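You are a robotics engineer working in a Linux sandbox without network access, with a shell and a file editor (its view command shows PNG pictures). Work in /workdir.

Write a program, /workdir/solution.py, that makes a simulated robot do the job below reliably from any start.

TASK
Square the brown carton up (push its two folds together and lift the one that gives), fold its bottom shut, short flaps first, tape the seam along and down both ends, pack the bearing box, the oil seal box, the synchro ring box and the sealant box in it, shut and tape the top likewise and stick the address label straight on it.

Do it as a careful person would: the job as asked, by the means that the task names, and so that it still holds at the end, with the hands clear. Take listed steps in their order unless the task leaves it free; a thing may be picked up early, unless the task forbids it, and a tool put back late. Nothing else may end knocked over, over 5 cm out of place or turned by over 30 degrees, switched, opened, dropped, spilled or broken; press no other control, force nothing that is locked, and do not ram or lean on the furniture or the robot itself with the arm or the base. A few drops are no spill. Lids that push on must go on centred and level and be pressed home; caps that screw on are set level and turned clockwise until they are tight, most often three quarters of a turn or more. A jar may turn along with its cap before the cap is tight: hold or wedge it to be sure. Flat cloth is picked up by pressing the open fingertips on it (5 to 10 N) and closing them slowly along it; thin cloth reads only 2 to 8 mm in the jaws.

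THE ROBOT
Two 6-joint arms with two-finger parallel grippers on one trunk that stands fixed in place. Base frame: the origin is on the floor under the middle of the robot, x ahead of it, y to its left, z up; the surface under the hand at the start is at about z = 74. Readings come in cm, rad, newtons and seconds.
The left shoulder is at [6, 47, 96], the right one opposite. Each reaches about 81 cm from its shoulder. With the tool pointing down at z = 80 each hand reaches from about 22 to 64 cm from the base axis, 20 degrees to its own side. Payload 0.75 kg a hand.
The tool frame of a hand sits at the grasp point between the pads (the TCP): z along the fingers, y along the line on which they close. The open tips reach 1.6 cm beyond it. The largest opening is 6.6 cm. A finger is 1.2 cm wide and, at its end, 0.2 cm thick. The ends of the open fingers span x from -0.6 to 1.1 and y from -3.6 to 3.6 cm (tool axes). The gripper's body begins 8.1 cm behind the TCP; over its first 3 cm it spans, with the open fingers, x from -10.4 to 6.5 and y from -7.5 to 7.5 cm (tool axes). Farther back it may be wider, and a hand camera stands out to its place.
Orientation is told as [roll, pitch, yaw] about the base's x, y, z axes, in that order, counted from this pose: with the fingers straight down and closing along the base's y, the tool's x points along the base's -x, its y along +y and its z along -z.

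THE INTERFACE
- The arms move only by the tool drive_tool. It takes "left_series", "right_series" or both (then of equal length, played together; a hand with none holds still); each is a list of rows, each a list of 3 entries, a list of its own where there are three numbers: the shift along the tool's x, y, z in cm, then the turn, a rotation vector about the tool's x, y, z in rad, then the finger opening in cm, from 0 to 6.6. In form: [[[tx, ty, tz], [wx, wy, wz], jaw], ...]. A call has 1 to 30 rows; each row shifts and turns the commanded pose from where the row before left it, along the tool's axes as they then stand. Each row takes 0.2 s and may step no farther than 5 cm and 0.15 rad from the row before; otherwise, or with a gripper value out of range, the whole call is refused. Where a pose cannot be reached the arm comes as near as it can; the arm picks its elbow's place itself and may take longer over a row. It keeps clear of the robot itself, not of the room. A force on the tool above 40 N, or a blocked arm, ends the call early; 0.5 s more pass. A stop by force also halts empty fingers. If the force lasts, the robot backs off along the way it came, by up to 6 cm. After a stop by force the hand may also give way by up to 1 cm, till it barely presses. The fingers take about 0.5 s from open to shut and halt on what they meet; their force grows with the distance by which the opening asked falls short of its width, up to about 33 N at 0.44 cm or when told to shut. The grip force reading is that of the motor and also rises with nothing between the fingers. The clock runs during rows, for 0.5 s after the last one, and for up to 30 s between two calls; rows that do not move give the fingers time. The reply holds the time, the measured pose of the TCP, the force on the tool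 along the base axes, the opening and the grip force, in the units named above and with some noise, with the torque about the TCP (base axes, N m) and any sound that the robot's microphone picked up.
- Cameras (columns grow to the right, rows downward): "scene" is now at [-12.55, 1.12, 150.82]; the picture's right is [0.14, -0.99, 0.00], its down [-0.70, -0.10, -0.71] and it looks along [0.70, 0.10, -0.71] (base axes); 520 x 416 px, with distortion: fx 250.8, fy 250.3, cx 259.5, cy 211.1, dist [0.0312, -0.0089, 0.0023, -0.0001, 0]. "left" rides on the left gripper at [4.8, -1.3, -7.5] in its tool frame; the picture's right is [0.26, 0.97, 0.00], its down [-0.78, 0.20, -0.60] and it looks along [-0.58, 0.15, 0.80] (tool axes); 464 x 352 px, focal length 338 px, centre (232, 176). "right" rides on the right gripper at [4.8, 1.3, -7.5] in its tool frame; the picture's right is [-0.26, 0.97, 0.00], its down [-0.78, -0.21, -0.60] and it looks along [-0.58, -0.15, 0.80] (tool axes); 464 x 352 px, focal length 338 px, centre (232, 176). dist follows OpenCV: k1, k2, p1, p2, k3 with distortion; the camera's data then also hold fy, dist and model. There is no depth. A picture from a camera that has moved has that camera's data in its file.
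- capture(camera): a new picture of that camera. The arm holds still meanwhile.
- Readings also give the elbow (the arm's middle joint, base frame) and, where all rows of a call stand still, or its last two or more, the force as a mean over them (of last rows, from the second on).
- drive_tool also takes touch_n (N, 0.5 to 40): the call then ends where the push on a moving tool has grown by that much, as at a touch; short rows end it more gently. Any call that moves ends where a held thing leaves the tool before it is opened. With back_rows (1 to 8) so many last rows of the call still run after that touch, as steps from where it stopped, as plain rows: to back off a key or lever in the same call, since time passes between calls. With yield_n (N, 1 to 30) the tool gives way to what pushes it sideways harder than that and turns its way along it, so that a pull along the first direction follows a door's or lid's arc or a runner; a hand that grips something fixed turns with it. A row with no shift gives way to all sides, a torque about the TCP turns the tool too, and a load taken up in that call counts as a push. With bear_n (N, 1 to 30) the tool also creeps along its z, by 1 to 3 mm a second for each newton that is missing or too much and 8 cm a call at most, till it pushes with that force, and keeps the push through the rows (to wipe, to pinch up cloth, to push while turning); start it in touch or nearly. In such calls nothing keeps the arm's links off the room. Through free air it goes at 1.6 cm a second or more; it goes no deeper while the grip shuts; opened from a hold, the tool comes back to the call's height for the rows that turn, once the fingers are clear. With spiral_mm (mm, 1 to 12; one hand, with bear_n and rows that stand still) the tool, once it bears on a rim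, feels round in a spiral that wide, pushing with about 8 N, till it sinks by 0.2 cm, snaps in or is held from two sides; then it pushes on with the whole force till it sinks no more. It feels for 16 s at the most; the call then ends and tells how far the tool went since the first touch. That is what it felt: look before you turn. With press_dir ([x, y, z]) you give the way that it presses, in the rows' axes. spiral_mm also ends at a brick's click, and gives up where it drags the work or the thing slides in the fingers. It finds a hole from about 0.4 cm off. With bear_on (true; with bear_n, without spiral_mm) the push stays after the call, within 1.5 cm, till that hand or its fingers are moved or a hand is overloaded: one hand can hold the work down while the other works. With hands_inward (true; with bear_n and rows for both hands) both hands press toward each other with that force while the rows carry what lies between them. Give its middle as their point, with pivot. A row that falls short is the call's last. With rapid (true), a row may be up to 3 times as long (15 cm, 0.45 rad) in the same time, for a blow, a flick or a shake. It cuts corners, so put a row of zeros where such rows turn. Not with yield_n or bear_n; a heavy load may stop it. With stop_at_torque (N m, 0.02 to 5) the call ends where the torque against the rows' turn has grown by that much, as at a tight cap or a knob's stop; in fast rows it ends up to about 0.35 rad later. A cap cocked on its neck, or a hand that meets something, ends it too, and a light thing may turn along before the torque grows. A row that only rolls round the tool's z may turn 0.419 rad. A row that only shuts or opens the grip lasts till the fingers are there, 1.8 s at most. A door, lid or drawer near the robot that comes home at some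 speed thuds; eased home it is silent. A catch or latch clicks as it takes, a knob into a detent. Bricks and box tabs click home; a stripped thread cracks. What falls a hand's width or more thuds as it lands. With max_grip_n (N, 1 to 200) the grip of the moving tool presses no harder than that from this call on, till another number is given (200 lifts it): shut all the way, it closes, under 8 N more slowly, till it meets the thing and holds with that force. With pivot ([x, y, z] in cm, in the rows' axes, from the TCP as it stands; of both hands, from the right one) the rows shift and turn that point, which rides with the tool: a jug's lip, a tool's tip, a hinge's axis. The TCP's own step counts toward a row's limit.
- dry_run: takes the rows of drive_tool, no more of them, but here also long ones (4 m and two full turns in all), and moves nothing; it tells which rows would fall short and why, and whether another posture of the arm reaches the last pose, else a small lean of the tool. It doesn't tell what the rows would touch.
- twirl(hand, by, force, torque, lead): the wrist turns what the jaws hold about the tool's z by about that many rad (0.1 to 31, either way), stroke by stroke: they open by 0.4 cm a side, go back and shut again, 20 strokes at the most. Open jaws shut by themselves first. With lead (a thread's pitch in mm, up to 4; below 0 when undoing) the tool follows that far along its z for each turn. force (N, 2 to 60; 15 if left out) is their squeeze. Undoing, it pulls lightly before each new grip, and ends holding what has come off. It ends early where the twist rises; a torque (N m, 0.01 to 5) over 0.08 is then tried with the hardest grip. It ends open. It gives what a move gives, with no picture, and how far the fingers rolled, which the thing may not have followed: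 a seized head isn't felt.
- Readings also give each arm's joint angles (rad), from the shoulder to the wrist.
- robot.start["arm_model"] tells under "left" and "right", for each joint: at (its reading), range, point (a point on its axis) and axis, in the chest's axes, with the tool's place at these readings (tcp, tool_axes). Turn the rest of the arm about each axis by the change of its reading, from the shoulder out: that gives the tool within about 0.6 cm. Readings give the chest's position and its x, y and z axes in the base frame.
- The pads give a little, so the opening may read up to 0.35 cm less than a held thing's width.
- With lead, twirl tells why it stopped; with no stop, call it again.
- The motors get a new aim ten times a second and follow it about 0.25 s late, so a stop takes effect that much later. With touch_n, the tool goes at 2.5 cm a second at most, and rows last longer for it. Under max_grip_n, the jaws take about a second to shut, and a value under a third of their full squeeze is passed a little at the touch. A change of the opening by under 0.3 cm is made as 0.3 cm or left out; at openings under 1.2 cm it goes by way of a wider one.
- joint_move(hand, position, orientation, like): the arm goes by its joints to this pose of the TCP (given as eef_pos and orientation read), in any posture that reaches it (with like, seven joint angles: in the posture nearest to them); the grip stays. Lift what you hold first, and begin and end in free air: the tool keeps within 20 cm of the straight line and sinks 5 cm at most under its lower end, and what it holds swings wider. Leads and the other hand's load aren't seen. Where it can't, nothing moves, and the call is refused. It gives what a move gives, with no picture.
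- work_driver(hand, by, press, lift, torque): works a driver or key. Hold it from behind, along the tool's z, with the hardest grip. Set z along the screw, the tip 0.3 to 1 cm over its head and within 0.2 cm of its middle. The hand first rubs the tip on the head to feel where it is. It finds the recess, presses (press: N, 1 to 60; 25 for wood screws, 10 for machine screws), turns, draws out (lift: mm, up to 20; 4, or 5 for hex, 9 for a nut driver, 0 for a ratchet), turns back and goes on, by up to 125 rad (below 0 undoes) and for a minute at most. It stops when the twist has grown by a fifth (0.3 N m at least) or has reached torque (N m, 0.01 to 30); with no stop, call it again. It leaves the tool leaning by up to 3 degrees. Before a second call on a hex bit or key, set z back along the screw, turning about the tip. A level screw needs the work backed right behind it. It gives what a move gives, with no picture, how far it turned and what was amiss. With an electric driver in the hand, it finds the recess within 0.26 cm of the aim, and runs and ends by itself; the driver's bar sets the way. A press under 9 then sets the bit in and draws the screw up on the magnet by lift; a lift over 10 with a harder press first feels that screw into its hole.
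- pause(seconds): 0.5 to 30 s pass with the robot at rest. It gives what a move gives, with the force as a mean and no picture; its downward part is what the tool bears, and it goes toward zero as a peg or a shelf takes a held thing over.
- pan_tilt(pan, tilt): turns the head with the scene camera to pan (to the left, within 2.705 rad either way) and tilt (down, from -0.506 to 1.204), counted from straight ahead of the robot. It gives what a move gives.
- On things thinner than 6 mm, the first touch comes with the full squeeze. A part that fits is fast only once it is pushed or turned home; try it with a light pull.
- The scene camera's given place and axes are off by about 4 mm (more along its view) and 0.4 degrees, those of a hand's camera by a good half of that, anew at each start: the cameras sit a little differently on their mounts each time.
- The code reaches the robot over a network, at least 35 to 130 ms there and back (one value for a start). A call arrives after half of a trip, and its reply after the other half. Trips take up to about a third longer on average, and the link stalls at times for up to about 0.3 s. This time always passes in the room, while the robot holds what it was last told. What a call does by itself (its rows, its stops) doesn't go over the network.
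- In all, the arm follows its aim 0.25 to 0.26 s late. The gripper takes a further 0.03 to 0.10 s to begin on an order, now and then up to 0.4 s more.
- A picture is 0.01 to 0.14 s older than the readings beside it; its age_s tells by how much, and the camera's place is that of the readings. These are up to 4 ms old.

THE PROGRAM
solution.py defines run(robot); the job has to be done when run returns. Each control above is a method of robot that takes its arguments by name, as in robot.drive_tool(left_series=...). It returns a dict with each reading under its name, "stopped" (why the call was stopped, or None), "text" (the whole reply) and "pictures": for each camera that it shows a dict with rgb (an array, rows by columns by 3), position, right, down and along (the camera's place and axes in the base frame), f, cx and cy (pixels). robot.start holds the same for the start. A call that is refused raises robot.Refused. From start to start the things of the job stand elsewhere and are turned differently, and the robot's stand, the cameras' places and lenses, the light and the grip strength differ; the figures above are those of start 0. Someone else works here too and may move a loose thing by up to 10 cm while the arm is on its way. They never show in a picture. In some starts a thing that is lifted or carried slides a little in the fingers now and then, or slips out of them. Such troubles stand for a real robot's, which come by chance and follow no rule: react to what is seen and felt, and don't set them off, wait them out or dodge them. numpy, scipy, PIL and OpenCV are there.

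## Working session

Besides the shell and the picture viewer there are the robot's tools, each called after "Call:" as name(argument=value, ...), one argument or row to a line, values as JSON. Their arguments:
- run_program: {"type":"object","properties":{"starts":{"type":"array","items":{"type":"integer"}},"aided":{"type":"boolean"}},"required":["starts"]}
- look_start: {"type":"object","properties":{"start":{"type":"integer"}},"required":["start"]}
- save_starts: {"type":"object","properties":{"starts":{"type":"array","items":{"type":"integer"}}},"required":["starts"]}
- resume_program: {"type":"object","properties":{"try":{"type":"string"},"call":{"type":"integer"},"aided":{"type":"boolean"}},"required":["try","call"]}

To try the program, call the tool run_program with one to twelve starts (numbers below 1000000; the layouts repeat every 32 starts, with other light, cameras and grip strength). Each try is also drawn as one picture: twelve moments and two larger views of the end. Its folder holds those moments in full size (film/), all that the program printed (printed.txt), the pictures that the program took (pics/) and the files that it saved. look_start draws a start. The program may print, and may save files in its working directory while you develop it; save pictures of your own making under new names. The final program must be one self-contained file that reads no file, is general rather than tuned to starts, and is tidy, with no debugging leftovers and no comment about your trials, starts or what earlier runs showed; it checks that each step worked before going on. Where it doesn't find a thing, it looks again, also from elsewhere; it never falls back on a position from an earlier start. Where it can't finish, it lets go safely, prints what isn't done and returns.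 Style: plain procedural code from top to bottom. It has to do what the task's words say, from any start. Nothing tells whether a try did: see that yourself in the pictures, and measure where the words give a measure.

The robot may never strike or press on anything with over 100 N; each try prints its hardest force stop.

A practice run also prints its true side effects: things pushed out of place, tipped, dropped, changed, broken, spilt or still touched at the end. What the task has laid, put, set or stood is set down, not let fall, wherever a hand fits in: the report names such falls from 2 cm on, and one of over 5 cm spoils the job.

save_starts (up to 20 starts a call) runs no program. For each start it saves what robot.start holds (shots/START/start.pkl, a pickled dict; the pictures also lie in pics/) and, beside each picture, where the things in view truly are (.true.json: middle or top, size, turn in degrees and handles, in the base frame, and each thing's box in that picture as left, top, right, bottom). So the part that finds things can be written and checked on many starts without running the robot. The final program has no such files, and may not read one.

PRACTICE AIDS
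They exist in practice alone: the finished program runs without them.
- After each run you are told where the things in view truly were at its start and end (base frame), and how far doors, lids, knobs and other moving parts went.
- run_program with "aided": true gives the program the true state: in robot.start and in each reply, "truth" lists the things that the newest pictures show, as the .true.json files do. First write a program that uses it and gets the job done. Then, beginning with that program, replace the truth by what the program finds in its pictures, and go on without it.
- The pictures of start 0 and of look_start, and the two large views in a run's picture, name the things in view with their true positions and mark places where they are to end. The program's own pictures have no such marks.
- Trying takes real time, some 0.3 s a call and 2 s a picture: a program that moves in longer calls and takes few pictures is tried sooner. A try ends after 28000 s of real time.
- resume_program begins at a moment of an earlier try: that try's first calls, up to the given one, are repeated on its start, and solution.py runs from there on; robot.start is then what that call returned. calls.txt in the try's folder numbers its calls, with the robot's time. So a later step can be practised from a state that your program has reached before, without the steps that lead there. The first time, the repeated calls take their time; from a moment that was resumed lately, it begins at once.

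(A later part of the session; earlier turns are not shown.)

```bash
cd /workdir && cat src/b_see.py src/b_things.py
```

```text
# ---------------------------------------------------------------- pictures
# Things are found by fitting models of them, made of flat four-cornered faces, to the edges in a picture.

HEAD_PAN, HEAD_TILT = -0.1, 0.85
# A colour's bounds: weights for log(red / green) and log(green / blue), and the least weighted sum
COLOURS = {'red': ((1, -0.55, 0.25), (1, 0, 0.3)),
           'orange': ((0, 1, 0.6), (1, 0, 0.33)),
           'yellow': ((-1.8, 1, 0.2), (1, 0.1, 0.0)),
           'green': ((-1, 0, 0.12), (0, 1, -0.03)),
           'blue': ((0, -1, 0.16), (-1, 0, 0.05))}


def project(picture, points):
    d = (np.asarray(points) - picture['position']) @ np.array([picture[k] for k in ('right', 'down', 'along')]).T
    x, y = d[..., 0] / np.maximum(d[..., 2], 0.1), d[..., 1] / np.maximum(d[..., 2], 0.1)
    if 'dist' in picture:
        k1, k2, p1, p2, k3 = picture['dist']
        r2 = np.minimum(x * x + y * y, 3.0)
        s = 1 + r2 * (k1 + r2 * (k2 + r2 * k3))
        x, y = x * s + 2 * p1 * x * y + p2 * (r2 + 2 * x * x), y * s + p1 * (r2 + 2 * y * y) + 2 * p2 * x * y
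    return np.stack([picture['cx'] + picture['f'] * x, picture['cy'] + picture.get('fy', picture['f']) * y], -1)


def pixels_per_cm(picture, point):
    return picture['f'] / max(1.0, (point - picture['position']) @ picture['along'])


def sample(image, pixels):
    rows = pixels.astype(np.float32).reshape(-1, pixels.shape[-2], 2)
    return cv2.remap(image, rows, None, cv2.INTER_LINEAR).reshape(pixels.shape[:-1] + image.shape[2:])


def turn_head(pan):
    state['reply'] = state['robot'].pan_tilt(pan=pan, tilt=HEAD_TILT)


def remounted(picture, error):
    """The picture's data with its camera shifted and turned by a small error, given in the camera's axes."""
    axes = np.array([picture[k] for k in ('right', 'down', 'along')])
    right, down, along = Rotation.from_rotvec(error[3:]).as_matrix().T @ axes
    return dict(picture, position=picture['position'] + error[:3] @ axes, right=right, down=down, along=along)


def look(camera='scene'):
    """A new picture, with its colours and its edges. An edge is a vector at twice the angle of its normal."""
    picture = state['robot'].capture(camera=camera)['pictures'][camera]
    picture = remounted(picture, state['camera error'] * (camera == 'scene'))
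    rgb = picture['rgb'] * np.float32(state['white balance'] if camera == 'scene' else 1)
    smooth = cv2.GaussianBlur(rgb, (0, 0), 0.7)
    picture['hsv'] = cv2.cvtColor(smooth / 255, cv2.COLOR_RGB2HSV)
    picture['chroma'] = -np.diff(np.log(smooth + 6), axis=2)
    shades = cv2.transform(np.log(rgb + 12), np.float32([[0.33, 0.33, 0.33], [2, -2, 0], [1, 0.5, -1.5]]))
    shades = cv2.GaussianBlur(shades, (0, 0), 0.8)
    gx, gy = (cv2.Sobel(shades, -1, a, 1 - a, scale=1 / 8) for a in (1, 0))
    edges = np.dstack([(gx * gx - gy * gy).sum(2), 2 * (gx * gy).sum(2)])
    strength = np.hypot(edges[..., 0], edges[..., 1])
    edges /= (cv2.dilate(strength, np.ones((3, 3))) + 3 * np.median(strength[::3, ::3]))[..., None]
    picture['clear'] = np.ones(rgb.shape[:2], np.float32)
    if camera == 'scene':
        for hand in HANDS:
            centres, radii = arm_balls(hand, joints(hand))
            for centre, radius in zip(centres[0], radii):
                pixel = tuple(int(a) for a in np.clip(project(picture, centre), -999, 999))
                cv2.circle(picture['clear'], pixel, int(radius * pixels_per_cm(picture, centre) + 0.5), 0, -1)
        dark = (picture['hsv'][..., 1] < 0.2) & (picture['hsv'][..., 2] < 0.6)
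        picture['clear'][cv2.dilate(dark.astype(np.uint8), np.ones((5, 5))) == 0] = 1
    picture['edges'] = {0: edges * picture['clear'][..., None]}
    return picture


def coloured(picture, colour):
    first, second = (picture['chroma'] @ np.float32(bound[:2]) > bound[2] for bound in COLOURS[colour])
    return (first & second).astype(np.uint8)


def whitish(picture):
    hsv = picture['hsv']
    return ((hsv[..., 1] < 0.25) & (hsv[..., 2] > 0.85 * np.percentile(hsv[::2, ::2, 2], 99))).astype(np.uint8)


def contours(mask):
    return [rim[:, 0] for rim in cv2.findContours(mask, cv2.RETR_EXTERNAL, cv2.CHAIN_APPROX_NONE)[0]]


def cuboid(middle, size):
    """The six faces of an upright box, its top last."""
    square = vec((-1, -1), (1, -1), (1, 1), (-1, 1))
    faces = [np.roll(np.c_[square, [side] * 4], axis, 1) for axis in (1, 2, 0) for side in (-1, 1)]
    return np.asarray(middle) + np.array(faces) * np.asarray(size) / 2


def line(p, q, count):
    """The outline of a straight edge."""
    return np.linspace(p, q, 2 * count + 1)[1::2], np.tile(np.subtract(q, p) / count, (count, 1))


def circle(middle, radius, count=24):
    """The outline of a level circle."""
    angles = np.linspace(0, 2 * np.pi, count, endpoint=False)
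    ring = np.stack([np.cos(angles), np.sin(angles), 0 * angles], 1) * radius
    return middle + ring, np.cross(UP, ring) * 2 * np.pi / count


def joined(outlines):
    return [np.concatenate(part) for part in zip(*outlines)]


def outline(faces, eye, step=1.0):
    """Points along the edges of faces that an eye sees, each with the piece of edge that it stands for."""
    starts, sides = faces.reshape(-1, 3), (np.roll(faces, -1, 1) - faces).reshape(-1, 3)
    _, once = np.unique(np.round(2 * starts + sides, 1) + 0.0, axis=0, return_index=True)
    starts, sides = starts[once], sides[once]
    counts = np.ceil(np.linalg.norm(sides, axis=1) / step).astype(int)
    index = np.repeat(np.arange(len(sides)), counts)
    pieces = sides[index] / counts[index, None]
    points = starts[index] + pieces * (np.arange(len(index)) - (np.cumsum(counts) - counts)[index] + 0.5)[:, None]
    rays = (eye - points) / np.linalg.norm(eye - points, axis=1, keepdims=True)
    a, b = faces[:, 1] - faces[:, 0], faces[:, 3] - faces[:, 0]
    into_face = np.linalg.inv(np.stack([a, b, np.cross(a, b)], 2))
    origin = (points - faces[:, :1]) @ into_face.transpose(0, 2, 1)
    way = rays @ into_face.transpose(0, 2, 1)
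    distance = -origin[..., 2] / np.where(np.abs(way[..., 2]) < 1e-9, 1e-9, way[..., 2])
    hit = origin[..., :2] + distance[..., None] * way[..., :2]
    seen = ~((distance > 0.2) & (np.abs(hit - 0.5).max(2) < 0.5)).any(0)
    return points[seen], pieces[seen]


def rigid(faces, step=1.0):
    return lambda eye: outline(faces, eye, step)


def agreement(picture, points, pieces, blur=0, shifts=np.zeros((1, 3))):
    """For each shift of an outline, how many pixels of it lie on edges; also how many pixels of it are in view."""
    blur = round(2 * blur) / 2 if blur > 0.6 else 0
    if blur not in picture['edges']:
        picture['edges'][blur] = cv2.GaussianBlur(picture['edges'][0], (0, 0), blur)
    pixels = project(picture, points)
    dx, dy = (project(picture, points + pieces) - pixels).T
    length = np.hypot(dx, dy) + 1e-6
    wanted = np.stack([dy * dy - dx * dx, -2 * dx * dy], 1) / length[:, None]
    found = sample(picture['edges'][blur], project(picture, points + shifts[:, None]))
    return found.reshape(len(shifts), -1) @ wanted.ravel(), length @ sample(picture['clear'], pixels) + 1e-6


def fit_place(picture, model, middle, yaw, reach, swing, step=1.0):
    """Slide and turn a model, up to reach and swing from a guess, to where it fits the edges best.
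    model(eye) gives its outline in its own axes. Returns the middle, the yaw and the share of outline found."""
    def search(middle, yaws, reach, step):
        steps = np.arange(-round(reach / step), round(reach / step) + 1) * step
        shifts = np.stack(np.meshgrid(steps, steps, [0.0]), -1).reshape(-1, 3)
        found = []
        for i, angle in enumerate(yaws):
            Q = turn(UP, angle)
            if i == 0 or step == first_step:
                points, pieces = model((picture['position'] - middle) @ Q)
            every = 2 if len(shifts) > 100 else 1
            on_edges, in_view = agreement(picture, middle + points[::every] @ Q.T, pieces[::every] @ Q.T,
                                          0.6 * step * pixels_per_cm(picture, middle), shifts)
            found.append((on_edges.max() / in_view, middle + shifts[on_edges.argmax()], angle))
        return sorted(found, key=lambda entry: -entry[0])

    first_step = step
    radius = np.linalg.norm(level(model(picture['position'] - middle)[0]), axis=1).max()
    count = np.ceil(swing * radius / (1.5 * step))
    results = []
    for share, middle, yaw in search(middle, yaw + np.linspace(-swing, swing, int(2 * count + 1)), reach, step)[:3]:
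        for step in first_step * vec(0.45, 0.25, 0.1):
            share, middle, yaw = search(middle, yaw + vec(0, -1.6, 1.6) * step / radius, 2 * step, step)[0]
        results.append((middle, yaw, share))
    return max(results, key=lambda result: result[2])


def fit_edges(picture, model, guess, spread, blurs):
    """The parameters, within about their spread of a guess, for which the outline model(parameters) lies best on
    the edges; also the share of it that is found."""
    def cost(x, blur):
        on_edges, in_view = agreement(picture, *model(guess + x * spread), blur)
        return 0.003 * x @ x - on_edges[0] / in_view

    x = np.zeros(len(guess))
    for blur in blurs:
        simplex = x + 0.7 * blur / blurs[0] * (np.eye(len(x) + 1)[:, 1:] - 0.3)
        fit = optimize.minimize(cost, x, (blur,), 'Nelder-Mead', options=dict(initial_simplex=simplex, maxfev=60, xatol=0.02))
        x = fit.x
    return guess + x * spread, -fit.fun


def fit_silhouette(picture, rim, corners, guess, spread):
    """The parameters for which the hull of corners(parameters) passes through the rim pixels, and by how many
    pixels it misses them. Spread tells how far each parameter is likely to be from the guess."""
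    def misses(parameters, tolerance):
        pixels = project(picture, corners(parameters))
        hull = pixels[cv2.convexHull(pixels.astype(np.float32), returnPoints=False)[:, 0]]
        sides = np.roll(hull, -1, 0) - hull
        normals = sides[:, ::-1] * (1, -1) / (np.linalg.norm(sides, axis=1, keepdims=True) + 1e-9)
        outside = (rim @ normals.T - (hull * normals).sum(1)).max(1) / tolerance
        return np.r_[tolerance * np.sign(outside) * np.sqrt(np.log1p(outside ** 2)), 3 * (parameters - guess) / spread]

    parameters = guess
    for tolerance in (30.0, 6.0, 1.5):
        fit = optimize.least_squares(misses, parameters, x_scale=spread, max_nfev=15, ftol=1e-3, args=(tolerance,))
        parameters = fit.x
    return parameters, np.median(np.abs(misses(parameters, 99.0)[:len(rim)]))


def patches(picture, mask, z, region, bridge, area):
    """The middles of a mask's patches of about an area, seen on a level plane within a region (x, y, reach).
    Gaps narrower than the bridge don't part a patch."""
    step = 0.3
    steps = np.arange(-region[2], region[2], step)
    grid = np.stack(np.broadcast_arrays(region[0] + steps[:, None], region[1] + steps, z), -1)
    plan = (sample(mask.astype(np.float32), project(picture, grid)) > 0.5).astype(np.uint8)
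    count, labels = cv2.connectedComponents(cv2.dilate(plan, np.ones((int(bridge / step) | 1,) * 2)))
    found = []
    for label in np.flatnonzero(np.bincount(labels[plan > 0], minlength=count) > 12):
        hull = cv2.moments(cv2.convexHull(np.argwhere((labels == label) & (plan > 0)).astype(np.float32)))
        if 0.25 * area < hull['m00'] * step ** 2 < 2.5 * area:
            found.append(grid[0, 0] + step * vec(hull['m10'], hull['m01'], 0) / hull['m00'])
    return found


def share_in(picture, mask, points):
    """The share of points, of those in view, that fall in a mask."""
    pixels = project(picture, points).reshape(-1, 2)
    clear = sample(picture['clear'], pixels)
    return sample(mask.astype(np.float32), pixels) @ clear / (clear.sum() + 1e-6)


def calibrate():
    """Find how the scene camera sits on its mount from where it sees the feet of the robot's own arms."""
    state['camera error'] = np.zeros(6)
    picture = look()
    base = np.array([(x, y, BASE_TOP) for x in range(2, 16) for y in range(-30, 30)])
    grey = np.median(sample(picture['rgb'], project(picture, base)), 0) / BASE_COLOUR
    state['white balance'] = grey.mean() / grey
    steps = np.arange(-1.8, 1.8, 0.07)
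    shifts = np.stack(np.meshgrid(steps, steps, [0.0]), -1).reshape(-1, 3)
    feet, seen = [], []
    for side in (1, -1):
        ends = np.insert(ARM_FOOT.reshape(-1, 2, 2) * (1, side), 2, BASE_TOP, axis=2)
        points, pieces = joined(line(p, q, 10) for p, q in ends)
        on_edges, in_view = agreement(picture, points, pieces, 1.0, shifts)
        if in_view > 40 and on_edges.max() > 0.25 * in_view:
            feet.append(points.mean(0))
            seen.append(project(picture, feet[-1] + shifts[on_edges.argmax()]))
    if feet:
        spread = vec(0.2, 0.2, 0.3, 0.004, 0.004, 0.004)
        state['camera error'] = optimize.least_squares(
            lambda error: np.r_[(project(remounted(picture, error), feet) - seen).ravel() / 0.35, error / spread],
            np.zeros(6), x_scale=spread).x


def seek(what, finder, free_hands=HANDS):
    """Look for a thing with the scene camera; failing that, take the free hands away and look from other sides."""
    for pan in (None, HEAD_PAN + 0.35, HEAD_PAN - 0.35, HEAD_PAN):
        if pan is not None:
            for hand in free_hands:
                park(hand)
            turn_head(pan)
        found = finder(look())
        if found is not None:
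            if pan not in (None, HEAD_PAN):
                turn_head(HEAD_PAN)
            return found
    raise Failed('%s is nowhere to be seen' % what)


# ---------------------------------------------------------------- seeing the carton
# state['carton'] tells where and how the carton is expected: the place on the table under its middle, its yaw, its
# attitude and its shape. The shape, in degrees, is the angle between the walls, the fold of each of the four upper
# flaps, and the fold of the lower ones.

FLAP_NAMES = ('right', 'far', 'left', 'near')
STANDING = np.eye(3)
LYING = np.array([[1.0, 0, 0], [0, 0, -1], [0, 1, 0]])
ON_END = np.array([[0.0, 0, -1], [0, 1, 0], [1, 0, 0]])


def carton_faces(carton):
    """The walls and flaps, each wall followed by its two flaps, around the carton's place and along its yaw."""
    a, b = (LENGTH + CARD) * heading(0), WIDTH * heading(np.radians(carton['walls'])) + vec(0, CARD, 0)
    corners = np.array([-a - b, a - b, a + b, b - a]) / 2
    faces = []
    for i, name in enumerate(FLAP_NAMES):
        p, q = corners[i], corners[(i + 1) % 4]
        along, height = unit(q - p), HEIGHT / 2 - CARD * (i % 2)
        faces.append([p - height * UP, q - height * UP, q + height * UP, p + height * UP])
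        for end, angle in ((1, np.radians(carton[name])), (-1, np.radians(carton['lower']))):
            hinge = np.array([p + 0.3 * along, q - 0.3 * along]) + end * (height + CARD / 2 * np.sin(angle)) * UP
            width = FLAP * (end * np.cos(angle) * UP + np.sin(angle) * vec(-along[1], along[0], 0))
            faces.append([hinge[0], hinge[1], hinge[1] + width, hinge[0] + width])
    faces = np.array(faces) @ carton['attitude'].T
    return faces + (0.1 - faces[..., 2].min()) * UP


def fit_carton(picture, carton, ranges, reach, swing):
    """Fit the carton's place and yaw, and those angles of its shape that have ranges to be sought in."""
    def merit(trial):
        faces = trial['place'] + carton_faces(trial) @ turn(UP, trial['yaw']).T
        on_edges, in_view = agreement(picture, *outline(faces, picture['position'], 1.5))
        return on_edges[0] - 0.2 * in_view

    for step in (1.0, 0.5):
        place, yaw, share = fit_place(picture, rigid(carton_faces(carton), 1.5), carton['place'], carton['yaw'],
                                      reach, swing, step)
        carton = dict(carton, place=place, yaw=yaw, share=share)
        for name, (low, high) in ranges.items():
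            angles = np.arange(low, high + 1, 3.0) if step == 1 else np.clip(carton[name] + vec(-3, -1.5, 0, 1.5, 3), low, high)
            carton = max((dict(carton, **{name: angle}) for angle in angles), key=merit)
        reach, swing = 1.0, 0.04
    return carton


def find_carton(picture, ranges, reach=11.0, swing=0.45):
    """The carton as expected, or moved by up to reach and swing; or None."""
    expected = state['carton']
    guesses = [expected]
    if 'walls' in ranges and expected['attitude'][2, 2] == 0:
        guesses += [dict(expected, walls=angle) for angle in np.arange(ranges['walls'][0] + 2, ranges['walls'][1], 16)
                    if abs(angle - expected['walls']) > 10]
    best = fit_carton(picture, expected, ranges, 2.0, 0.08)
    for guess in guesses:
        if best['share'] > 0.38 and guess is not expected:
            break
        best = max(best, fit_carton(picture, guess, ranges, reach, swing), key=lambda fit: fit['share'] + 0.02 * (fit is best))
    #D saw(best, ranges)
    return best if best['share'] > 0.27 else None


def note_carton(carton):
    state['carton'] = carton
    corners, Q = carton_faces(carton).reshape(-1, 3), turn(UP, carton['yaw'])
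    state['obstacles']['carton'] = (carton['place'] + Q @ (corners.max(0) + corners.min(0)) / 2, Q, np.ptp(corners, axis=0) + 1)


def expect_carton(**changes):
    note_carton(dict(state['carton'], **changes))


def see_carton(free_hands=(), **ranges):
    note_carton(seek('the carton', lambda picture: find_carton(picture, ranges), free_hands))


def confirm_carton():
    """Look once more before touching the carton, as someone may have moved it meanwhile."""
    before = state['carton']
    see_carton()
    if np.linalg.norm(state['carton']['place'] - before['place']) + 10 * abs(state['carton']['yaw'] - before['yaw']) > 1.5:
        raise Again('the carton has been moved')
    note_carton(before)


def confirm_attitude(before):
    """See that the carton has been turned as expected, and has not stayed as it was before."""
    picture = look()
    now, then = (fit_carton(picture, carton, {}, 11.0, 0.45) for carton in (state['carton'], before))
    #D print('attitude %.2f was %.2f' % (now['share'], then['share']))
    if then['share'] > max(now['share'], 0.27):
        note_carton(then)
        raise Again('the carton has slipped')


def carton_pose():
    """The middle of the carton's walls, and the level direction of its yaw."""
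    carton = state['carton']
    return carton['place'] + carton_faces(carton)[::3, :, 2].mean() * UP, heading(carton['yaw'])


# ---------------------------------------------------------------- seeing the other things

# Each box's colour and size. A box that has been found is given by the middle of its top, its yaw, and its size
# as it lies; one that has slipped out of a hand, as state['fallen'] tells, may stand on its edge.
BOXES = {'bearing box': ('blue', (5.2, 5.2, 2.2)),
         'oil seal box': ('yellow', (5.5, 5.5, 2.0)),
         'synchro ring box': ('green', (5.6, 5.6, 3.0)),
         'sealant box': ('red', (11.5, 3.4, 2.8))}
BOARD = (20.0, 26.0, 0.9)
LABEL_LENGTH, LABEL_WIDTH, FEEDER = 11.4, 7.6, (11.8, 12.0, 7.5)
# The tape gun's frame has its origin in the roller, x from the handle toward the roller and z along the roller.
ROLLER_RADIUS, GUN_HALF_WIDTH = 1.2, 2.9
HANDLE = cuboid((-22.8, 3.3, 0), (13.4, 2.2, 3.1))
ROLL = vec(-10.7, 6.05, 0)


def find_box(picture, name, region, floor=TABLE + BOARD[2]):
    colour, (length, width, height) = BOXES[name]
    mask = coloured(picture, colour)
    with_print = mask | cv2.dilate(mask, np.ones((9, 9))) & (picture['hsv'][..., 1] < 0.18)
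    others = np.max([coloured(picture, other_colour) for other_colour, _ in BOXES.values() if other_colour != colour], 0) > mask
    found = []
    for size in [(length, width, height)] + [(length, height, width)] * (name in state['fallen']):
        for spot in patches(picture, mask, floor + size[2] / 2, region, 3.6, 45):
            spot = (patches(picture, with_print, spot[2], (*spot[:2], size[0] / 2 + 4), 3.6, 45) + [spot])[0]
            middle, yaw, share = fit_place(picture, rigid(cuboid(size[2] / 2 * UP, size)), level(spot) + floor * UP, 0.0, 0.3,
                                           np.pi / (4 if size[0] == size[1] else 2), 0.3)
            inside, around = (middle + outline(cuboid(size[2] / 2 * UP, np.add(size, margin)), picture['position'] - middle)[0]
                              @ turn(UP, yaw).T for margin in (-0.8, 4.0))
            wrong = share_in(picture, mask, around) + share_in(picture, others, inside)
            found.append((share + share_in(picture, with_print, inside) - 2 * wrong - 0.05 * size[2], middle + size[2] * UP, yaw, size))
    best = max(found, key=lambda entry: entry[0], default=(0,))
    #D if DBGV: print(name, [(round(f[0],2), f[1][:2].round(), f[3][2]) for f in found])
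    return best[1:] if best[0] > 0.23 else None


def find_gun(picture, region):
    """The roller's middle and the axes of the gun as it lies on the table, or None."""
    def model(eye):
        return joined((outline(HANDLE - ROLL, eye), circle(2.65 * UP, 5.35), circle(2.65 * UP, 3.6),
                       circle(2.65 * UP - ROLL, ROLLER_RADIUS, 8)))

    red, orange = coloured(picture, 'red'), coloured(picture, 'orange')
    for hub in patches(picture, red, TABLE + 5.5, region, 0, 40):
        if share_in(picture, orange, circle(hub, 4.5)[0]) > 0.5:
            middle, yaw, share = fit_place(picture, model, level(hub) + (TABLE + GUN_HALF_WIDTH) * UP, 0.0, 2.0, 0.9, 0.7)
            G = turn(UP, yaw)
            #D if DBGV: print('gun', share, share_in(picture, red, middle + (0.8 * HANDLE[-1] + 0.2 * HANDLE[-1].mean(0) - ROLL) @ G.T))
            if share > 0.25:
                return middle - G @ ROLL, G
    return None


def grip_on_gun(hold):
    """The hand's pose in the gun's frame. A hold is the TCP's distance from the roller, and how far the handle at
    the TCP and the roller lie beyond the TCP along the fingers."""
    swing = np.arcsin(np.clip((hold[2] - hold[1]) / hold[0], -0.9, 0.9))
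    return vec(-hold[0], 3.3, hold[1]), (turn((0, 1, 0), swing) @ POINTING_DOWN).T


def held_gun(hold):
    """The roller's middle and the gun's axes for a hold, as the right hand stands."""
    (p, R), (grip, axes) = measured('right'), grip_on_gun(hold)
    G = R @ axes.T
    return p - G @ grip, G


def see_handle(hold):
    """The hold on the gun as the hand's camera sees it, or None."""
    picture = look('right')
    p, R = measured('right')
    front = np.array([(x, 3.3 + y * side, z) for x in (-24.5, -16.1) for side in (-1, 1) for y, z in ((0.8, 1.55), (1.1, 1.2), (1.1, -1.2))])

    def corners(trial):
        grip, axes = grip_on_gun(trial)
        return p + trial[4] * R[:, 1] + (front - grip) @ (R @ turn(UP, trial[3]) @ axes.T).T

    red = cv2.morphologyEx(coloured(picture, 'red') & (picture['hsv'][..., 1] > 0.55), cv2.MORPH_OPEN, np.ones((9, 9)))
    rim = max((rim for rim in contours(red) if rim[:, 1].min() < 3), key=len, default=[])
    if len(rim) < 300:
        return None
    found, miss = fit_silhouette(picture, rim[rim.min(1) > 3][::4], corners, np.r_[hold, 0, 0], vec(1, 1, 3, 0.1, 0.2))
    #D print('   handle', found.round(2), 'miss %.1f' % miss)
    return found[:3] if miss < 3 else None


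def see_held_gun(hold):
    """The hold on the gun as the scene camera sees it, edge on, and the share of its outline that is found."""
    picture = look()
    roller, G = held_gun(hold)
    edges = [outline(HANDLE, (picture['position'] - roller) @ G), line((0.8, -0.9, -2.4), (0.8, -0.9, 2.4), 8)]
    for side in (-2.4, 2.4):
        edges += [line((0, -1.2, side), (-6, 1, side), 8), line((-7, 2, side), (-13, 1, side), 8)]
    points, pieces = joined(edges)

    def model(trial):
        roller, G = held_gun(trial)
        return roller + points @ G.T, pieces @ G.T

    return max((fit_edges(picture, model, hold + vec(0, 0, aside), vec(0.8, 0.8, 1.5), (2.5, 1.0)) for aside in (-2.5, 0, 2.5)),
               key=lambda fit: fit[1])


def see_box_closely(hand, name, top, yaw, size, reach):
    """The middle of a box's top and its yaw as a hand's camera sees it from close by, or None."""
    picture = look(hand)
    body = cuboid(-size[2] / 2 * UP, size)[-2:].reshape(-1, 3)
    corners = lambda place, margin=0.0: place[:3] + (body + margin * level(np.sign(body))) @ turn(UP, place[3]).T
    filled = lambda pixels: cv2.fillConvexPoly(np.zeros(picture['clear'].shape, np.uint8), cv2.convexHull(pixels.astype(np.int32)), 1)
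    place = np.r_[top, yaw]
    for _ in range(2):
        mask = coloured(picture, BOXES[name][0]) & filled(project(picture, corners(place, reach)))
        mask = cv2.morphologyEx(mask, cv2.MORPH_OPEN, np.ones((5, 5)))
        if mask.sum() < 3 * pixels_per_cm(picture, top) ** 2:
            return None
        hull = filled(cv2.findNonZero(mask))
        rim = contours(hull)[0][::4]
        rim = rim[(cv2.dilate(mask, np.ones((5, 5)))[rim[:, 1], rim[:, 0]] > 0) & (np.minimum(rim, mask.shape[::-1] - rim).min(1) > 3)]
        place, miss = fit_silhouette(picture, rim, corners, np.r_[place[:2], top[2], yaw], vec(2, 2, 0.5, 0.3))
    #D print('   close miss %.1f fill %.2f' % (miss, hull.sum() / filled(project(picture, corners(place))).sum()))
    return (place[:3], place[3]) if miss < 4 and hull.sum() > 0.5 * filled(project(picture, corners(place))).sum() else None


def find_label(picture, z, region, yaw=0.0):
    """The middle of the label, lying level at a height, and the direction of its length; or None."""
    white, face = whitish(picture), cuboid((0, 0, 0), (LABEL_LENGTH, LABEL_WIDTH, 0))[-1:]
    found = []
    for spot in patches(picture, white, z, region, 1.2, 86):
        middle, angle, share = fit_place(picture, rigid(face, 0.7), spot, yaw, 2.0, 0.7, 0.5)
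        inside, around = (middle + outline(face * scale, picture['position'])[0] @ turn(UP, angle).T for scale in (0.85, 1.3))
        found.append((share + share_in(picture, white, inside) - 2 * share_in(picture, white, around), middle, heading(angle)))
    best = max(found, key=lambda entry: entry[0], default=(0,))
    #D if DBGV: print('label', [(round(f[0],2), f[1][:2].round()) for f in found])
    return best[1:] if best[0] > 0.7 else None


def see_held_label(hand, along):
    """The middle of the label, which droops from a hand, and the bearing of its length; or None."""
    picture = look()
    arch = np.array([(s * LABEL_LENGTH, side * LABEL_WIDTH / 2, -2.6 * s * s) for s in np.linspace(-0.5, 0.5, 4) for side in (-1, 1)])
    middle = tip(hand) + 4 * along - 1.2 * UP
    near = cv2.circle(np.zeros(picture['clear'].shape, np.uint8), tuple(int(a) for a in project(picture, middle)),
                      int(8.5 * pixels_per_cm(picture, middle)), 1, -1)
    white = cv2.morphologyEx(whitish(picture) & near, cv2.MORPH_CLOSE, np.ones((3, 3)))
    rim = max(contours(white), key=len, default=[])
    if len(rim) < 45:
        return None
    found, miss = fit_silhouette(picture, rim, lambda pose: pose[:3] + Rotation.from_euler('ZYX', pose[3:]).apply(arch),
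                                 np.r_[middle, bearing(along), 0.35, 0], vec(6, 6, 0.7, 0.9, 0.2, 0.3))
    #D print('   held label', found[:3].round(1), np.degrees(found[3:]).round(0), 'miss %.1f' % miss)
    return (found[:3], found[3]) if miss < 2 else None


def see_gun(free_hands=HANDS):
    roller, G = state['gun'] = seek('the tape gun', lambda picture: find_gun(picture, (50, -48, 30)), free_hands)
    state['obstacles']['gun'] = (roller + G @ vec(-7.4, 5.1, 0), G, (17.2, 12.6, 2 * GUN_HALF_WIDTH))
    state['obstacles']['handle'] = (roller + G @ HANDLE.mean((0, 1)), G, np.ptp(HANDLE, axis=(0, 1)))


def see_label():
    middle, along = state['label'] = seek('the label', lambda picture: find_label(picture, TABLE + FEEDER[2], (63, 6, 28)))
    state['obstacles']['feeder'] = (middle + 2.6 * along - FEEDER[2] / 2 * UP, turn(UP, bearing(along)), FEEDER)


def loose_box(picture, name):
    """A box on the board or on the table, or None."""
    found = find_box(picture, name, (44, 6, 38))
    if found and 'board' in state['obstacles'] and plan_distance(found[0], 'board') > 1:
        found = find_box(picture, name, (*found[0][:2], 10), TABLE)
    inside = found and np.abs((found[0] - state['carton']['place']) @ turn(UP, state['carton']['yaw']))[:2] < (12, 8.5)
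    return None if found is None or inside.all() else found


def see_box(name):
    return seek('the ' + name, lambda picture: loose_box(picture, name))


def see_board():
    """Find the board, and the boxes as long as they lie on it."""
    picture = look()
    if state['packed']:
        middle = state['obstacles']['board'][0]
    else:
        for name in BOXES:
            top, yaw, size = loose_box(picture, name) or see_box(name)
            state['obstacles'][name] = (top - size[2] / 2 * UP, turn(UP, yaw), size)
        middle = np.mean([state['obstacles'][name][0] for name in BOXES], 0)
    model = rigid(cuboid(BOARD[2] / 2 * UP, BOARD)[-1:])
    middle, yaw, share = fit_place(picture, model, level(middle) + TABLE * UP, 0.0, 3.0, np.pi / 2)
    state['obstacles']['board'] = (middle + 2 * UP, turn(UP, yaw), BOARD[:2] + (4.0,))
    #D print('board', middle, np.degrees(yaw).round(), 'share %.2f' % share, true_of('order board'))


def survey():
    """Take the arms out of view and find the carton, the gun and the label."""
    for hand in HANDS:
        park(hand)
    turn_head(HEAD_PAN)
    calibrate()
    state['carton'] = dict.fromkeys(FLAP_NAMES + ('lower',), 0.0)
    state['carton'].update(walls=2.0, attitude=LYING, place=vec(43, -22, TABLE), yaw=-1.5)
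    note_carton(seek('the carton', lambda picture: find_carton(picture, {}, 20.0, 0.75)))
    see_gun()
    see_label()
    #D print('gun', state['obstacles']['gun'][0], 'label', state['label'][0])
```

```bash
cd /workdir && cat src/f_pack.py src/h_job.py; cat dev/o.sh
```

```text
# ---------------------------------------------------------------- packing

# Three boxes go on the carton's floor, so far along it, and the long one on top of the first two
SLOTS, UPPER_SLOT = (-6.3, 0.0, 6.5), -3.0


def splay_long_flaps():
    """Bend both long flaps outward at once, so that a hand passes between them. The right fingers hook theirs from
    above; the left ones, which have farther to reach, lie flatter and bear on the edge."""
    def on_flap(hand, share, above=0.0):
        tilt, press = (1.05, 1.5) if hand == 'left' else (0.45, 0.3)
        start = state['carton'][hand] + 9 * (hand == 'right')
        return on_long_flap(hand, *carton_pose(), start + share * (-44 - start), -above or press, -2, 2.0, FLAP, tilt)

    state['folds'].update(left=(-42, 9), right=(-42, 9))
    see_flaps()
    for hand in HANDS:
        travel(hand, on_flap(hand, 0, 5.5))
    confirm_carton()
    for hand in HANDS:
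        steer(hand, [on_flap(hand, 0, above) for above in (3.5, 2)])
    for share in (0, 0.3, 0.55, 0.8, 1):
        move(6, **{hand: on_flap(hand, share) for hand in HANDS})
        for hand in HANDS:
            correct(hand, [UP], 0.5)
        #D brief('splay', *HANDS)
    for share, above in ((0.6, 1), (0.5, 6)):
        move(6, **{hand: on_flap(hand, share, above) for hand in HANDS})
    expect_carton(left=-20, right=-22)
    see_flaps()
    need(max(state['carton']['left'], state['carton']['right']) < -10, 'the long flaps do not stay apart')


def ready_for_packing():
    persist(splay_long_flaps)
    if state['carton']['place'][1] > free_place(packing=True)[1] + 3:
        persist(slide_carton, free_place(packing=True), WORK_YAW)


def gripping(top, yaw, size, tilt, off=0.0):
    """The pose that holds a box, given by the middle of its top; the box stands out by off on the camera's side."""
    return tip_at(top - off * heading(yaw) - min(size[2] - 0.75, 2.2) * UP, tilted(heading(yaw), tilt, np.pi))


def ease(hand, pose):
    """How comfortably a hand gets down to a pose; below 0 it doesn't."""
    p, R = pose[:2]
    return min(slack(hand, p, R), slack(hand, p + 7 * UP, R), 0.1 * clearance(hand, joints_for(hand, p + 3 * UP, R))[0], 0.25)


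def grip_yaws(yaw, size):
    return yaw + np.arange(0, 2 * np.pi, np.pi / 2 if size[0] == size[1] else np.pi)


def relay_spot():
    """A free place on the table that both hands reach."""
    spots = np.array([(x, y, TABLE) for x in np.arange(32, 46.0) for y in np.arange(-22, 14.0, 0.5)])
    room = [weight * (reach - np.linalg.norm(level(spots - SHOULDER[hand]), axis=1))
            for hand, weight, reach in (('right', 0.3, 57), ('left', 0.2, 66))]
    room += [plan_distance(spots, name) - margin for name, margin in (('board', 5), ('carton', 6))]
    return spots[np.min(room, 0).argmax()]


def need_box(name, held):
    if not held:
        state['fallen'].add(name)
        raise Again('the %s is not well in the hand' % name)


def pick(hand, name, top, yaw, size, tilt, off):
    """Take a box from above, by where the hand's own camera sees it, first from farther off and then from close by.
    A finger that lands on the box shifts the hand; the next try is the other way."""
    above = lambda height: gripping(top + height * UP, yaw, size, tilt, off)
    depth = top[2] - above(0)[0][2] + TCP_TO_TIP
    p, R = above(depth + 6)
    glance = R @ turn((0, 1, 0), 0.11)
    travel(hand, (p + WRIST_TO_TCP * (glance - R)[:, 2], glance, OPEN))
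    for reach, heights in ((4.5, (3.3, 2.8)), (2.5, (1.8,))):
        seen = see_box_closely(hand, name, top, yaw, size, reach)
        #D print('pick', name, hand, 'top', top, 'close', seen and (seen[0] - top, np.degrees(seen[1] - yaw).round()), 'true', true_of(name)); mark()
        if seen is not None and np.linalg.norm(level(seen[0] - top)) < reach:
            top, yaw = level(seen[0]) + top[2] * UP, seen[1]
        else:
            need(reach > 3, 'the %s has been moved' % name)
        steer(hand, [above(depth + height) for height in heights], 6)
    aside = None
    for shift in (0.6, -1.1, 0.0):
        steer(hand, [above(depth + height) for height in (1.3, 1.0, 0.8)], 6)
        trim = state['trim'][hand]
        steer(hand, [above(depth - 0.5), above(0)], 6)
        (p, R), p_now = above(0), measured(hand)[0]
        if p_now[2] - p[2] < 0.62 * depth:
            break
        #D print('landed on the box', (p_now - p) @ R)
        aside = np.sign((p - p_now) @ R[:, 1]) * R[:, 1] if aside is None else aside
        state['trim'][hand], top = trim, top + shift * aside
        move(6, **{hand: shifted(hand, (depth + 2.2) * UP)})
    else:
        raise Again('the fingers do not get round the %s' % name)
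    set_jaw(hand, 0)
    #D print('gap', gap(hand), true_of(name))
    need_box(name, abs(gap(hand) + 0.1 - size[1]) < 0.8)
    move(**{hand: shifted(hand, 7 * UP)})
    need_box(name, gap(hand) > 1.2)


def set_down(hand, name, pose, above):
    p, R = pose
    need_box(name, gap(hand) > 1.2)
    for z in (above - 1, 3, 1.2, 0.4, 0.0):
        steer(hand, [(p + z * UP, R)])
        if gap(hand) < 1.2 or z < 2 and measured(hand)[0][2] > state['aim'][hand][0][2]:
            break
    #D print('down', true_of(name))
    held = gap(hand)
    set_jaw(hand, min(OPEN, held + 1.7))
    move(**{hand: (p + above * UP, R)})
    need_box(name, held > 1.2)


def relay(name, top, yaw, size):
    """Bring a box within the right hand's reach."""
    spot = relay_spot() + size[2] * UP
    _, at_pick, at_spot, tilt = max(
        (min(ease('left', gripping(top, a, size, tilt)), ease('left', gripping(spot, b, size, tilt))) - 0.1 * abs(tilt), a, b, tilt)
        for tilt in (0, 0.15, -0.15, 0.3, -0.3, 0.45, -0.45) for a in grip_yaws(yaw, size) for b in np.arange(0, 6.2, np.pi / 4))
    #D print('relay', spot, round(_, 2), tilt)
    pick('left', name, top, at_pick, size, tilt, 0.0)
    travel('left', gripping(spot + 7 * UP, at_spot, size, tilt))
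    set_down('left', name, gripping(spot, at_spot, size, tilt), 7)
    park('left')


def in_carton(name):
    """Whether the right hand's camera, over the open carton, sees a box's colour on the carton's floor."""
    middle, f = carton_pose()
    if np.linalg.norm(level(measured('right')[0] - middle)) > 9:
        travel('right', viewing('right', middle + 27 * UP - 3 * f, middle) + (OPEN,))
    picture = look('right')
    floor = np.array([(x, y, -2.5) for x in np.arange(-10, 10.1, 0.5) for y in np.arange(-7, 7.1, 0.5)])
    seen = sample(coloured(picture, BOXES[name][0]), project(picture, middle + floor @ turn(UP, bearing(f)).T)).sum() / 4
    #D print('in carton', name, seen, true_of(name))
    return seen > 2.5


def slot_for(size):
    """Where a box goes along the carton, and how high what it lies on there is. A box on its edge goes where none
    comes on top."""
    if size[0] > 2 * size[1]:
        return UPPER_SLOT, max(state['packed'].get(slot, 2.0) for slot in SLOTS[:2])
    free = [slot for slot in SLOTS if slot not in state['packed']]
    return free[-1 if size[2] > size[1] else 0], 0.0


def pack(name):
    if loose_box(look(), name) is None and in_carton(name):
        state['packed'][slot_for(BOXES[name][1])[0]] = BOXES[name][1][2]
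        return
    for relayed in (False, True):
        top, yaw, size = see_box(name)
        along, rest = slot_for(size)
        off, lean = (1.2, 0.12) if abs(along) > 5 else (0.0, 0.0)
        ease_there, at_pick, tilt = max((ease('right', gripping(top, a, size, t, off)) - 0.2 * abs(t - lean), a, t)
                                        for t in lean + vec(0, -0.12, 0.12) for a in grip_yaws(yaw, size))
        #D print(name, top, size, 'right ease %.2f' % ease_there)
        if ease_there > 0.03 or relayed:
            break
        park('right')
        relay(name, top, yaw, size)
    pick('right', name, top, at_pick, size, tilt, off)
    for _ in range(2):
        see_carton()
        middle, f = carton_pose()
        place = level(middle) + along * f + (TABLE + 2 * CARD + rest + size[2]) * UP
        pose = gripping(place, bearing(f if along > 0 else -f), size, lean, off)
        above = TABLE + 21 + size[2] - place[2]
        if np.linalg.norm(measured('right')[0] - pose[0] - above * UP) > 3:
            travel('right', (pose[0] + above * UP, pose[1]))
    set_down('right', name, pose, above)
    need(in_carton(name), 'the %s is not in the carton' % name)
    state['packed'][along] = size[2]


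# ---------------------------------------------------------------- the job

def let_go(hand):
    """Set down what a hand holds, and lift the hand."""
    restart(hand, measured(hand))
    if state['jaw'][hand] == 0 and gap(hand) > 0.2:
        for _ in range(30):
            height = measured(hand)[0][2]
            if move(6, **{hand: shifted(hand, -1.2 * UP)}) or measured(hand)[0][2] - state['goal'][hand][0][2] > 1.0 \
                    and height - measured(hand)[0][2] < 0.3:
                break
        set_jaw(hand, OPEN)
        restart(hand, measured(hand))
    p, R = measured(hand)
    lift = max((z for z in range(2, 12, 2) if slack(hand, p + z * UP, R, joints(hand)[4] < 0) > 0 and p[2] + z < 112), default=0)
    move(8, **{hand: (p + lift * UP, R)})


def persist(step, *arguments, hands=HANDS):
    """Do a step, beginning it anew with free hands where it hasn't worked."""
    for tries_left in (3, 2, 1, 0):
        try:
            return step(*arguments)
        except Again as trouble:
            if not tries_left:
                raise
            print('Once more, as', trouble)
            for hand in hands:
                let_go(hand)
            for hand in hands:
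                park(hand)


def turn_over():
    persist(tip_on_end)
    persist(set_upright)


def run(robot):
    steps = [('finding the things', survey),
             ('making way for the carton', make_way),
             ('squaring the carton up', square_up),
             ('standing it bottom up', stand_up),
             ('keeping the board in its place', make_way),
             ('shutting and taping its bottom', shut_and_tape),
             ('turning it over', turn_over),
             ('opening its top', ready_for_packing),
             *(('packing the ' + name, pack, name) for name in BOXES),
             ('shutting and taping its top', shut_and_tape),
             ('putting the label on', put_label_on),
             ('pressing the label down', press_label),
             ('seeing the board in its place', make_way)]
    begin(robot)
    for done, (what, *step) in enumerate(steps):
        #D if done < FIRST: continue
        #D if done > LAST: return print('ENDED EARLY as asked')
        try:
            #D mark('%d %s' % (done, what))
            persist(*step)
        except (Failed, robot.Refused) as trouble:
            for hand in HANDS:
                let_go(hand)
            print('Stopped, as %s. Not done: %s.' % (trouble, ', '.join(step[0] for step in steps[done:])))
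            return
    print('The job is done.')
#!/bin/bash
# o.sh run start...: compact out.txt; env F=first line regex, X=exclude, G=include, W=width, N=max lines
for s in "${@:2}"; do echo "== $s"; sed -n "/${F:-MARK}/,\$p" /workdir/runs/$(printf %03d $1)_start$s/out.txt | sed -E 's/ +/ /g; s/\[ /[/g; s/ \]/]/g; s/drive_tool stopped in //; s/the force on the tool passed its limit at//; s/\(the readings.*//; s/Not done:.*//; s/ up -?0\/-?(90|0)//; s/share //; s/\. / /g; s/\.\]/]/g' | grep -Ev "${X:-zzzz}" | grep -E "${G:-.}" | cut -c1-${W:-150} | head -${N:-200}; done
```

```bash
cd /workdir && F="5 shut" W=210 dev/o.sh 97 117 | head -70
```

```text
== 117
MARK 5 shutting and taping its bottom call 91 t 120 cpu 8
#92 SAW [36.8 -11] yaw 9 0.46 walls 87 right 2 far 0 left 0 near 3 | c [37.2 -11.2 86.6] yaw -172 th 87 
#95 SAW [36.8 -11.1] yaw 8 0.45 | c [37.2 -11.2 86.6] yaw -171 th 87 
#98 pinch r tip [37.9 -18.5 94.4] miss [-0.1 0.1 -0.2] [-0 0 -0] trim [0.1 -0 0.3] F [0 0 2] gap 0.25 q [0.7 0.3 1.5 -0 1.3 0.6]
#104 SAW [40.5 -11] yaw 9 0.47 walls 86 right 2 far -3 left 0 near 3 | c [40.9 -11.1 86.6] yaw -172 th 86 
#108 SAW [40.6 -11] yaw 9 0.45 | c [40.9 -11.1 86.6] yaw -172 th 86 
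#115 out c [40.9 -11 86.7] yaw -172 th 86 l [33.1 -6.5 99.4] r [53.3 -4.6 98.6]
#124 deep c [40.9 -10.9 86.6] yaw -171 th 85 fT2 l [33.1 -6.4 99.4] r [47.6 -10 89]
#129 SAW [40.5 -10.6] yaw 10 0.45 walls 84 right 0 far 50 left 2 near 3 | c [40.9 -10.8 86.6] yaw -171 th 85 
#132 SAW [40.5 -10.7] yaw 10 0.50 | c [40.9 -10.8 86.6] yaw -171 th 85 fT2
#139 out c [40.9 -10.7 86.7] yaw -171 up -0/-89 th 85 fT2 l [46.2 -3.9 99.5] r [26.2 -8.7 99.6]
#148 deep c [42.8 -13.5 86.4] yaw -166 up -0/-89 th 87 fB-19 fT-21 rB133 l [46.4 -3.6 98.7] r [34.9 -13 88.1]
#153 SAW [42 -11.7] yaw 15 0.39 walls 87 right 0 far 50 left -8 near 68 | c [42.3 -11.7 86.6] yaw -166 th 87 rB69
#156 SAW [42 -11.6] yaw 15 0.39 | c [42.3 -11.7 86.6] yaw -166 th 87 fB-6 rB69
#159 pinch r tip [44.1 -19 94.7] miss [0.1 0 0.1] [0 -0 -1] trim [-0 0 0.3] F [3 2 5] gap 0.25 q [0.6 0.4 1.3 0 1.4 0.4]
#165 SAW [40.3 -11.2] yaw 7 0.40 walls 88 right 0 far 50 left -6 near 68 | c [40.5 -11.4 86.6] yaw -173 th 88 rB69
#169 SAW [40.4 -11.2] yaw 8 0.41 | c [40.5 -11.4 86.6] yaw -174 th 88 fB-6 rB69
#182 hold c [39.9 -12.4 86.6] yaw -175 th 87 bB2 fB-10 fT-12 rB102 l [46.1 -4.6 99.3] r [43.1 -12.6 89.5]
#183 left 50 at 6.5 c [40 -12.4 86.6] yaw -175 up -0/-89 th 87 bB2 fB13 fT-12 rB102 l [47.9 -10.4 98.7] r [43.1 -12.7 89.5]
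#185 down at 6.5 c [39.8 -10.7 86.6] yaw -175 th 87 bB-6 bT2 fB52 rB85 l [48.1 -13.1 96.1] r [42.1 -12.4 103]
#189 SAW [39.2 -10.4] yaw 5 0.49 walls 87 right -2 far 90 left 24 near 74 | c [39.5 -10.5 86.6] yaw -176 th 87 rB78
#190 SAW [39.2 -10.4] yaw 5 0.49 left 27 | c [39.5 -10.5 86.6] yaw -176 th 87 rB78
#194 SAW [39.2 -10.4] yaw 5 0.45 | c [39.5 -10.5 86.6] yaw -176 th 87 fB25 fT2 rB78
#199 steady c [39.5 -10.3 86.6] yaw -176 th 88 bB3 fB24 fT3 rB78 l [35.6 -9.4 98.4] r [43.8 -15.1 101.1]
#201 STOP row 5 (right hand):  40 N 
#203 STOP row 7 (right hand):  40 N 
#204 right c [39.5 -8.1 86.6] yaw -174 th 88 bB3 bT-4 fB24 rB78 l [36.1 -9.5 98.3] r [44.6 -10.1 100.2]
Once more, as the right long flap does not fold
#210 SAW [38.8 -8.3] yaw 6 0.51 walls 87 right -3 far 90 left 27 near 72 | c [39.2 -8.4 86.6] yaw -174 th 87 bB-2 rB77
#213 SAW [38.8 -8.2] yaw 6 0.51 | c [39.2 -8.4 86.6] yaw -174 th 87 bB-2 fB24 rB77
#216 pinch r tip [39.7 -16.2 94.5] miss [0.1 -0.1 -0.1] [-0 0 -0] trim [-0 0.3 0.3] F [3 2 6] gap 0.25 q [0.7 0.3 1.4 0 1.3 0.6]
#222 SAW [40.4 -10.9] yaw 6 0.48 walls 88 right 0 far 51 left 27 near 75 | c [40.6 -11.1 86.6] yaw -174 th 88 rB77
#226 SAW [40.4 -11] yaw 5 0.46 | c [40.7 -11.1 86.6] yaw -174 th 88 fB20 rB77
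#231 steady c [40.7 -11 86.6] yaw -174 th 88 bB4 fB21 fT2 rB77 l [36.8 -10 98.6] r [45.2 -15.6 101.1]
#233 STOP row 4 (right hand):  40 N 
#235 STOP row 8 (right hand):  40 N 
#236 right c [40.5 -8.2 86.5] yaw -174 up 0/-89 th 88 bB5 bT-8 fB23 rB79 l [37.4 -10.1 98.3] r [45.6 -9.8 100]
Once more, as the right long flap does not fold
#242 SAW [39.8 -8.7] yaw 5 0.49 walls 87 right -3 far 56 left 27 near 75 | c [40 -8.9 86.6] yaw -175 th 87 bB-2 rB77
#245 SAW [39.8 -8.7] yaw 4 0.50 | c [40.1 -8.9 86.6] yaw -175 th 87 bB-2 bT-4 fB24 rB77
#248 pinch r tip [40.4 -16.6 94.5] miss [-0.1 -0 -0.1] [-0 -0 -0] trim [0.1 0.1 0.2] F [-1 -1 4] gap 0.25 q [0.7 0.3 1.4 0 1.3 0.6]
#254 SAW [40.4 -10.8] yaw 7 0.46 walls 87 right 0 far 56 left 27 near 72 | c [40.6 -11.1 86.6] yaw -173 th 88 bT-2 rB76
#258 SAW [40.3 -10.8] yaw 7 0.42 | c [40.6 -11.1 86.6] yaw -173 th 88 bT-2 fB20 fT4 rB76
#263 steady c [40.6 -10.4 86.6] yaw -173 th 88 bB2 fB21 fT9 rB76 l [36.7 -9.9 98.4] r [45 -15.1 101.1]
#265 STOP row 5 (right hand):  40 N 
#267 STOP row 8 (right hand):  41 N 
#268 right c [40.7 -9 86.4] yaw -172 up 0/-89 th 88 bB5 fB20 fT18 rB78 l [37 -10.2 98.2] r [46.1 -10.4 100]
Once more, as the right long flap does not fold
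#274 SAW [39.7 -9.1] yaw 6 0.47 walls 87 right -4 far 50 left 27 near 74 | c [39.9 -9.3 86.6] yaw -174 th 87 bB-2 rB76
#277 SAW [39.7 -9] yaw 6 0.45 | c [40 -9.4 86.6] yaw -174 th 87 bB-2 bT-6 fB23 fT7 rB76
#282 steady c [39.9 -8.4 86.5] yaw -174 th 87 fB23 fT13 rB76 l [36.1 -8.2 98.2] r [44.3 -13.9 101.1]
#284 STOP row 6 (right hand):  40 N 
#286 STOP row 8 (right hand):  40 N 
#287 right c [40.3 -7.5 86.4] yaw -174 up -0/-89 th 89 bB7 fB20 fT18 rB78 l [36.5 -8.5 98.2] r [45.3 -8.8 99.9]
Stopped, as the right long flap does not fold 
```

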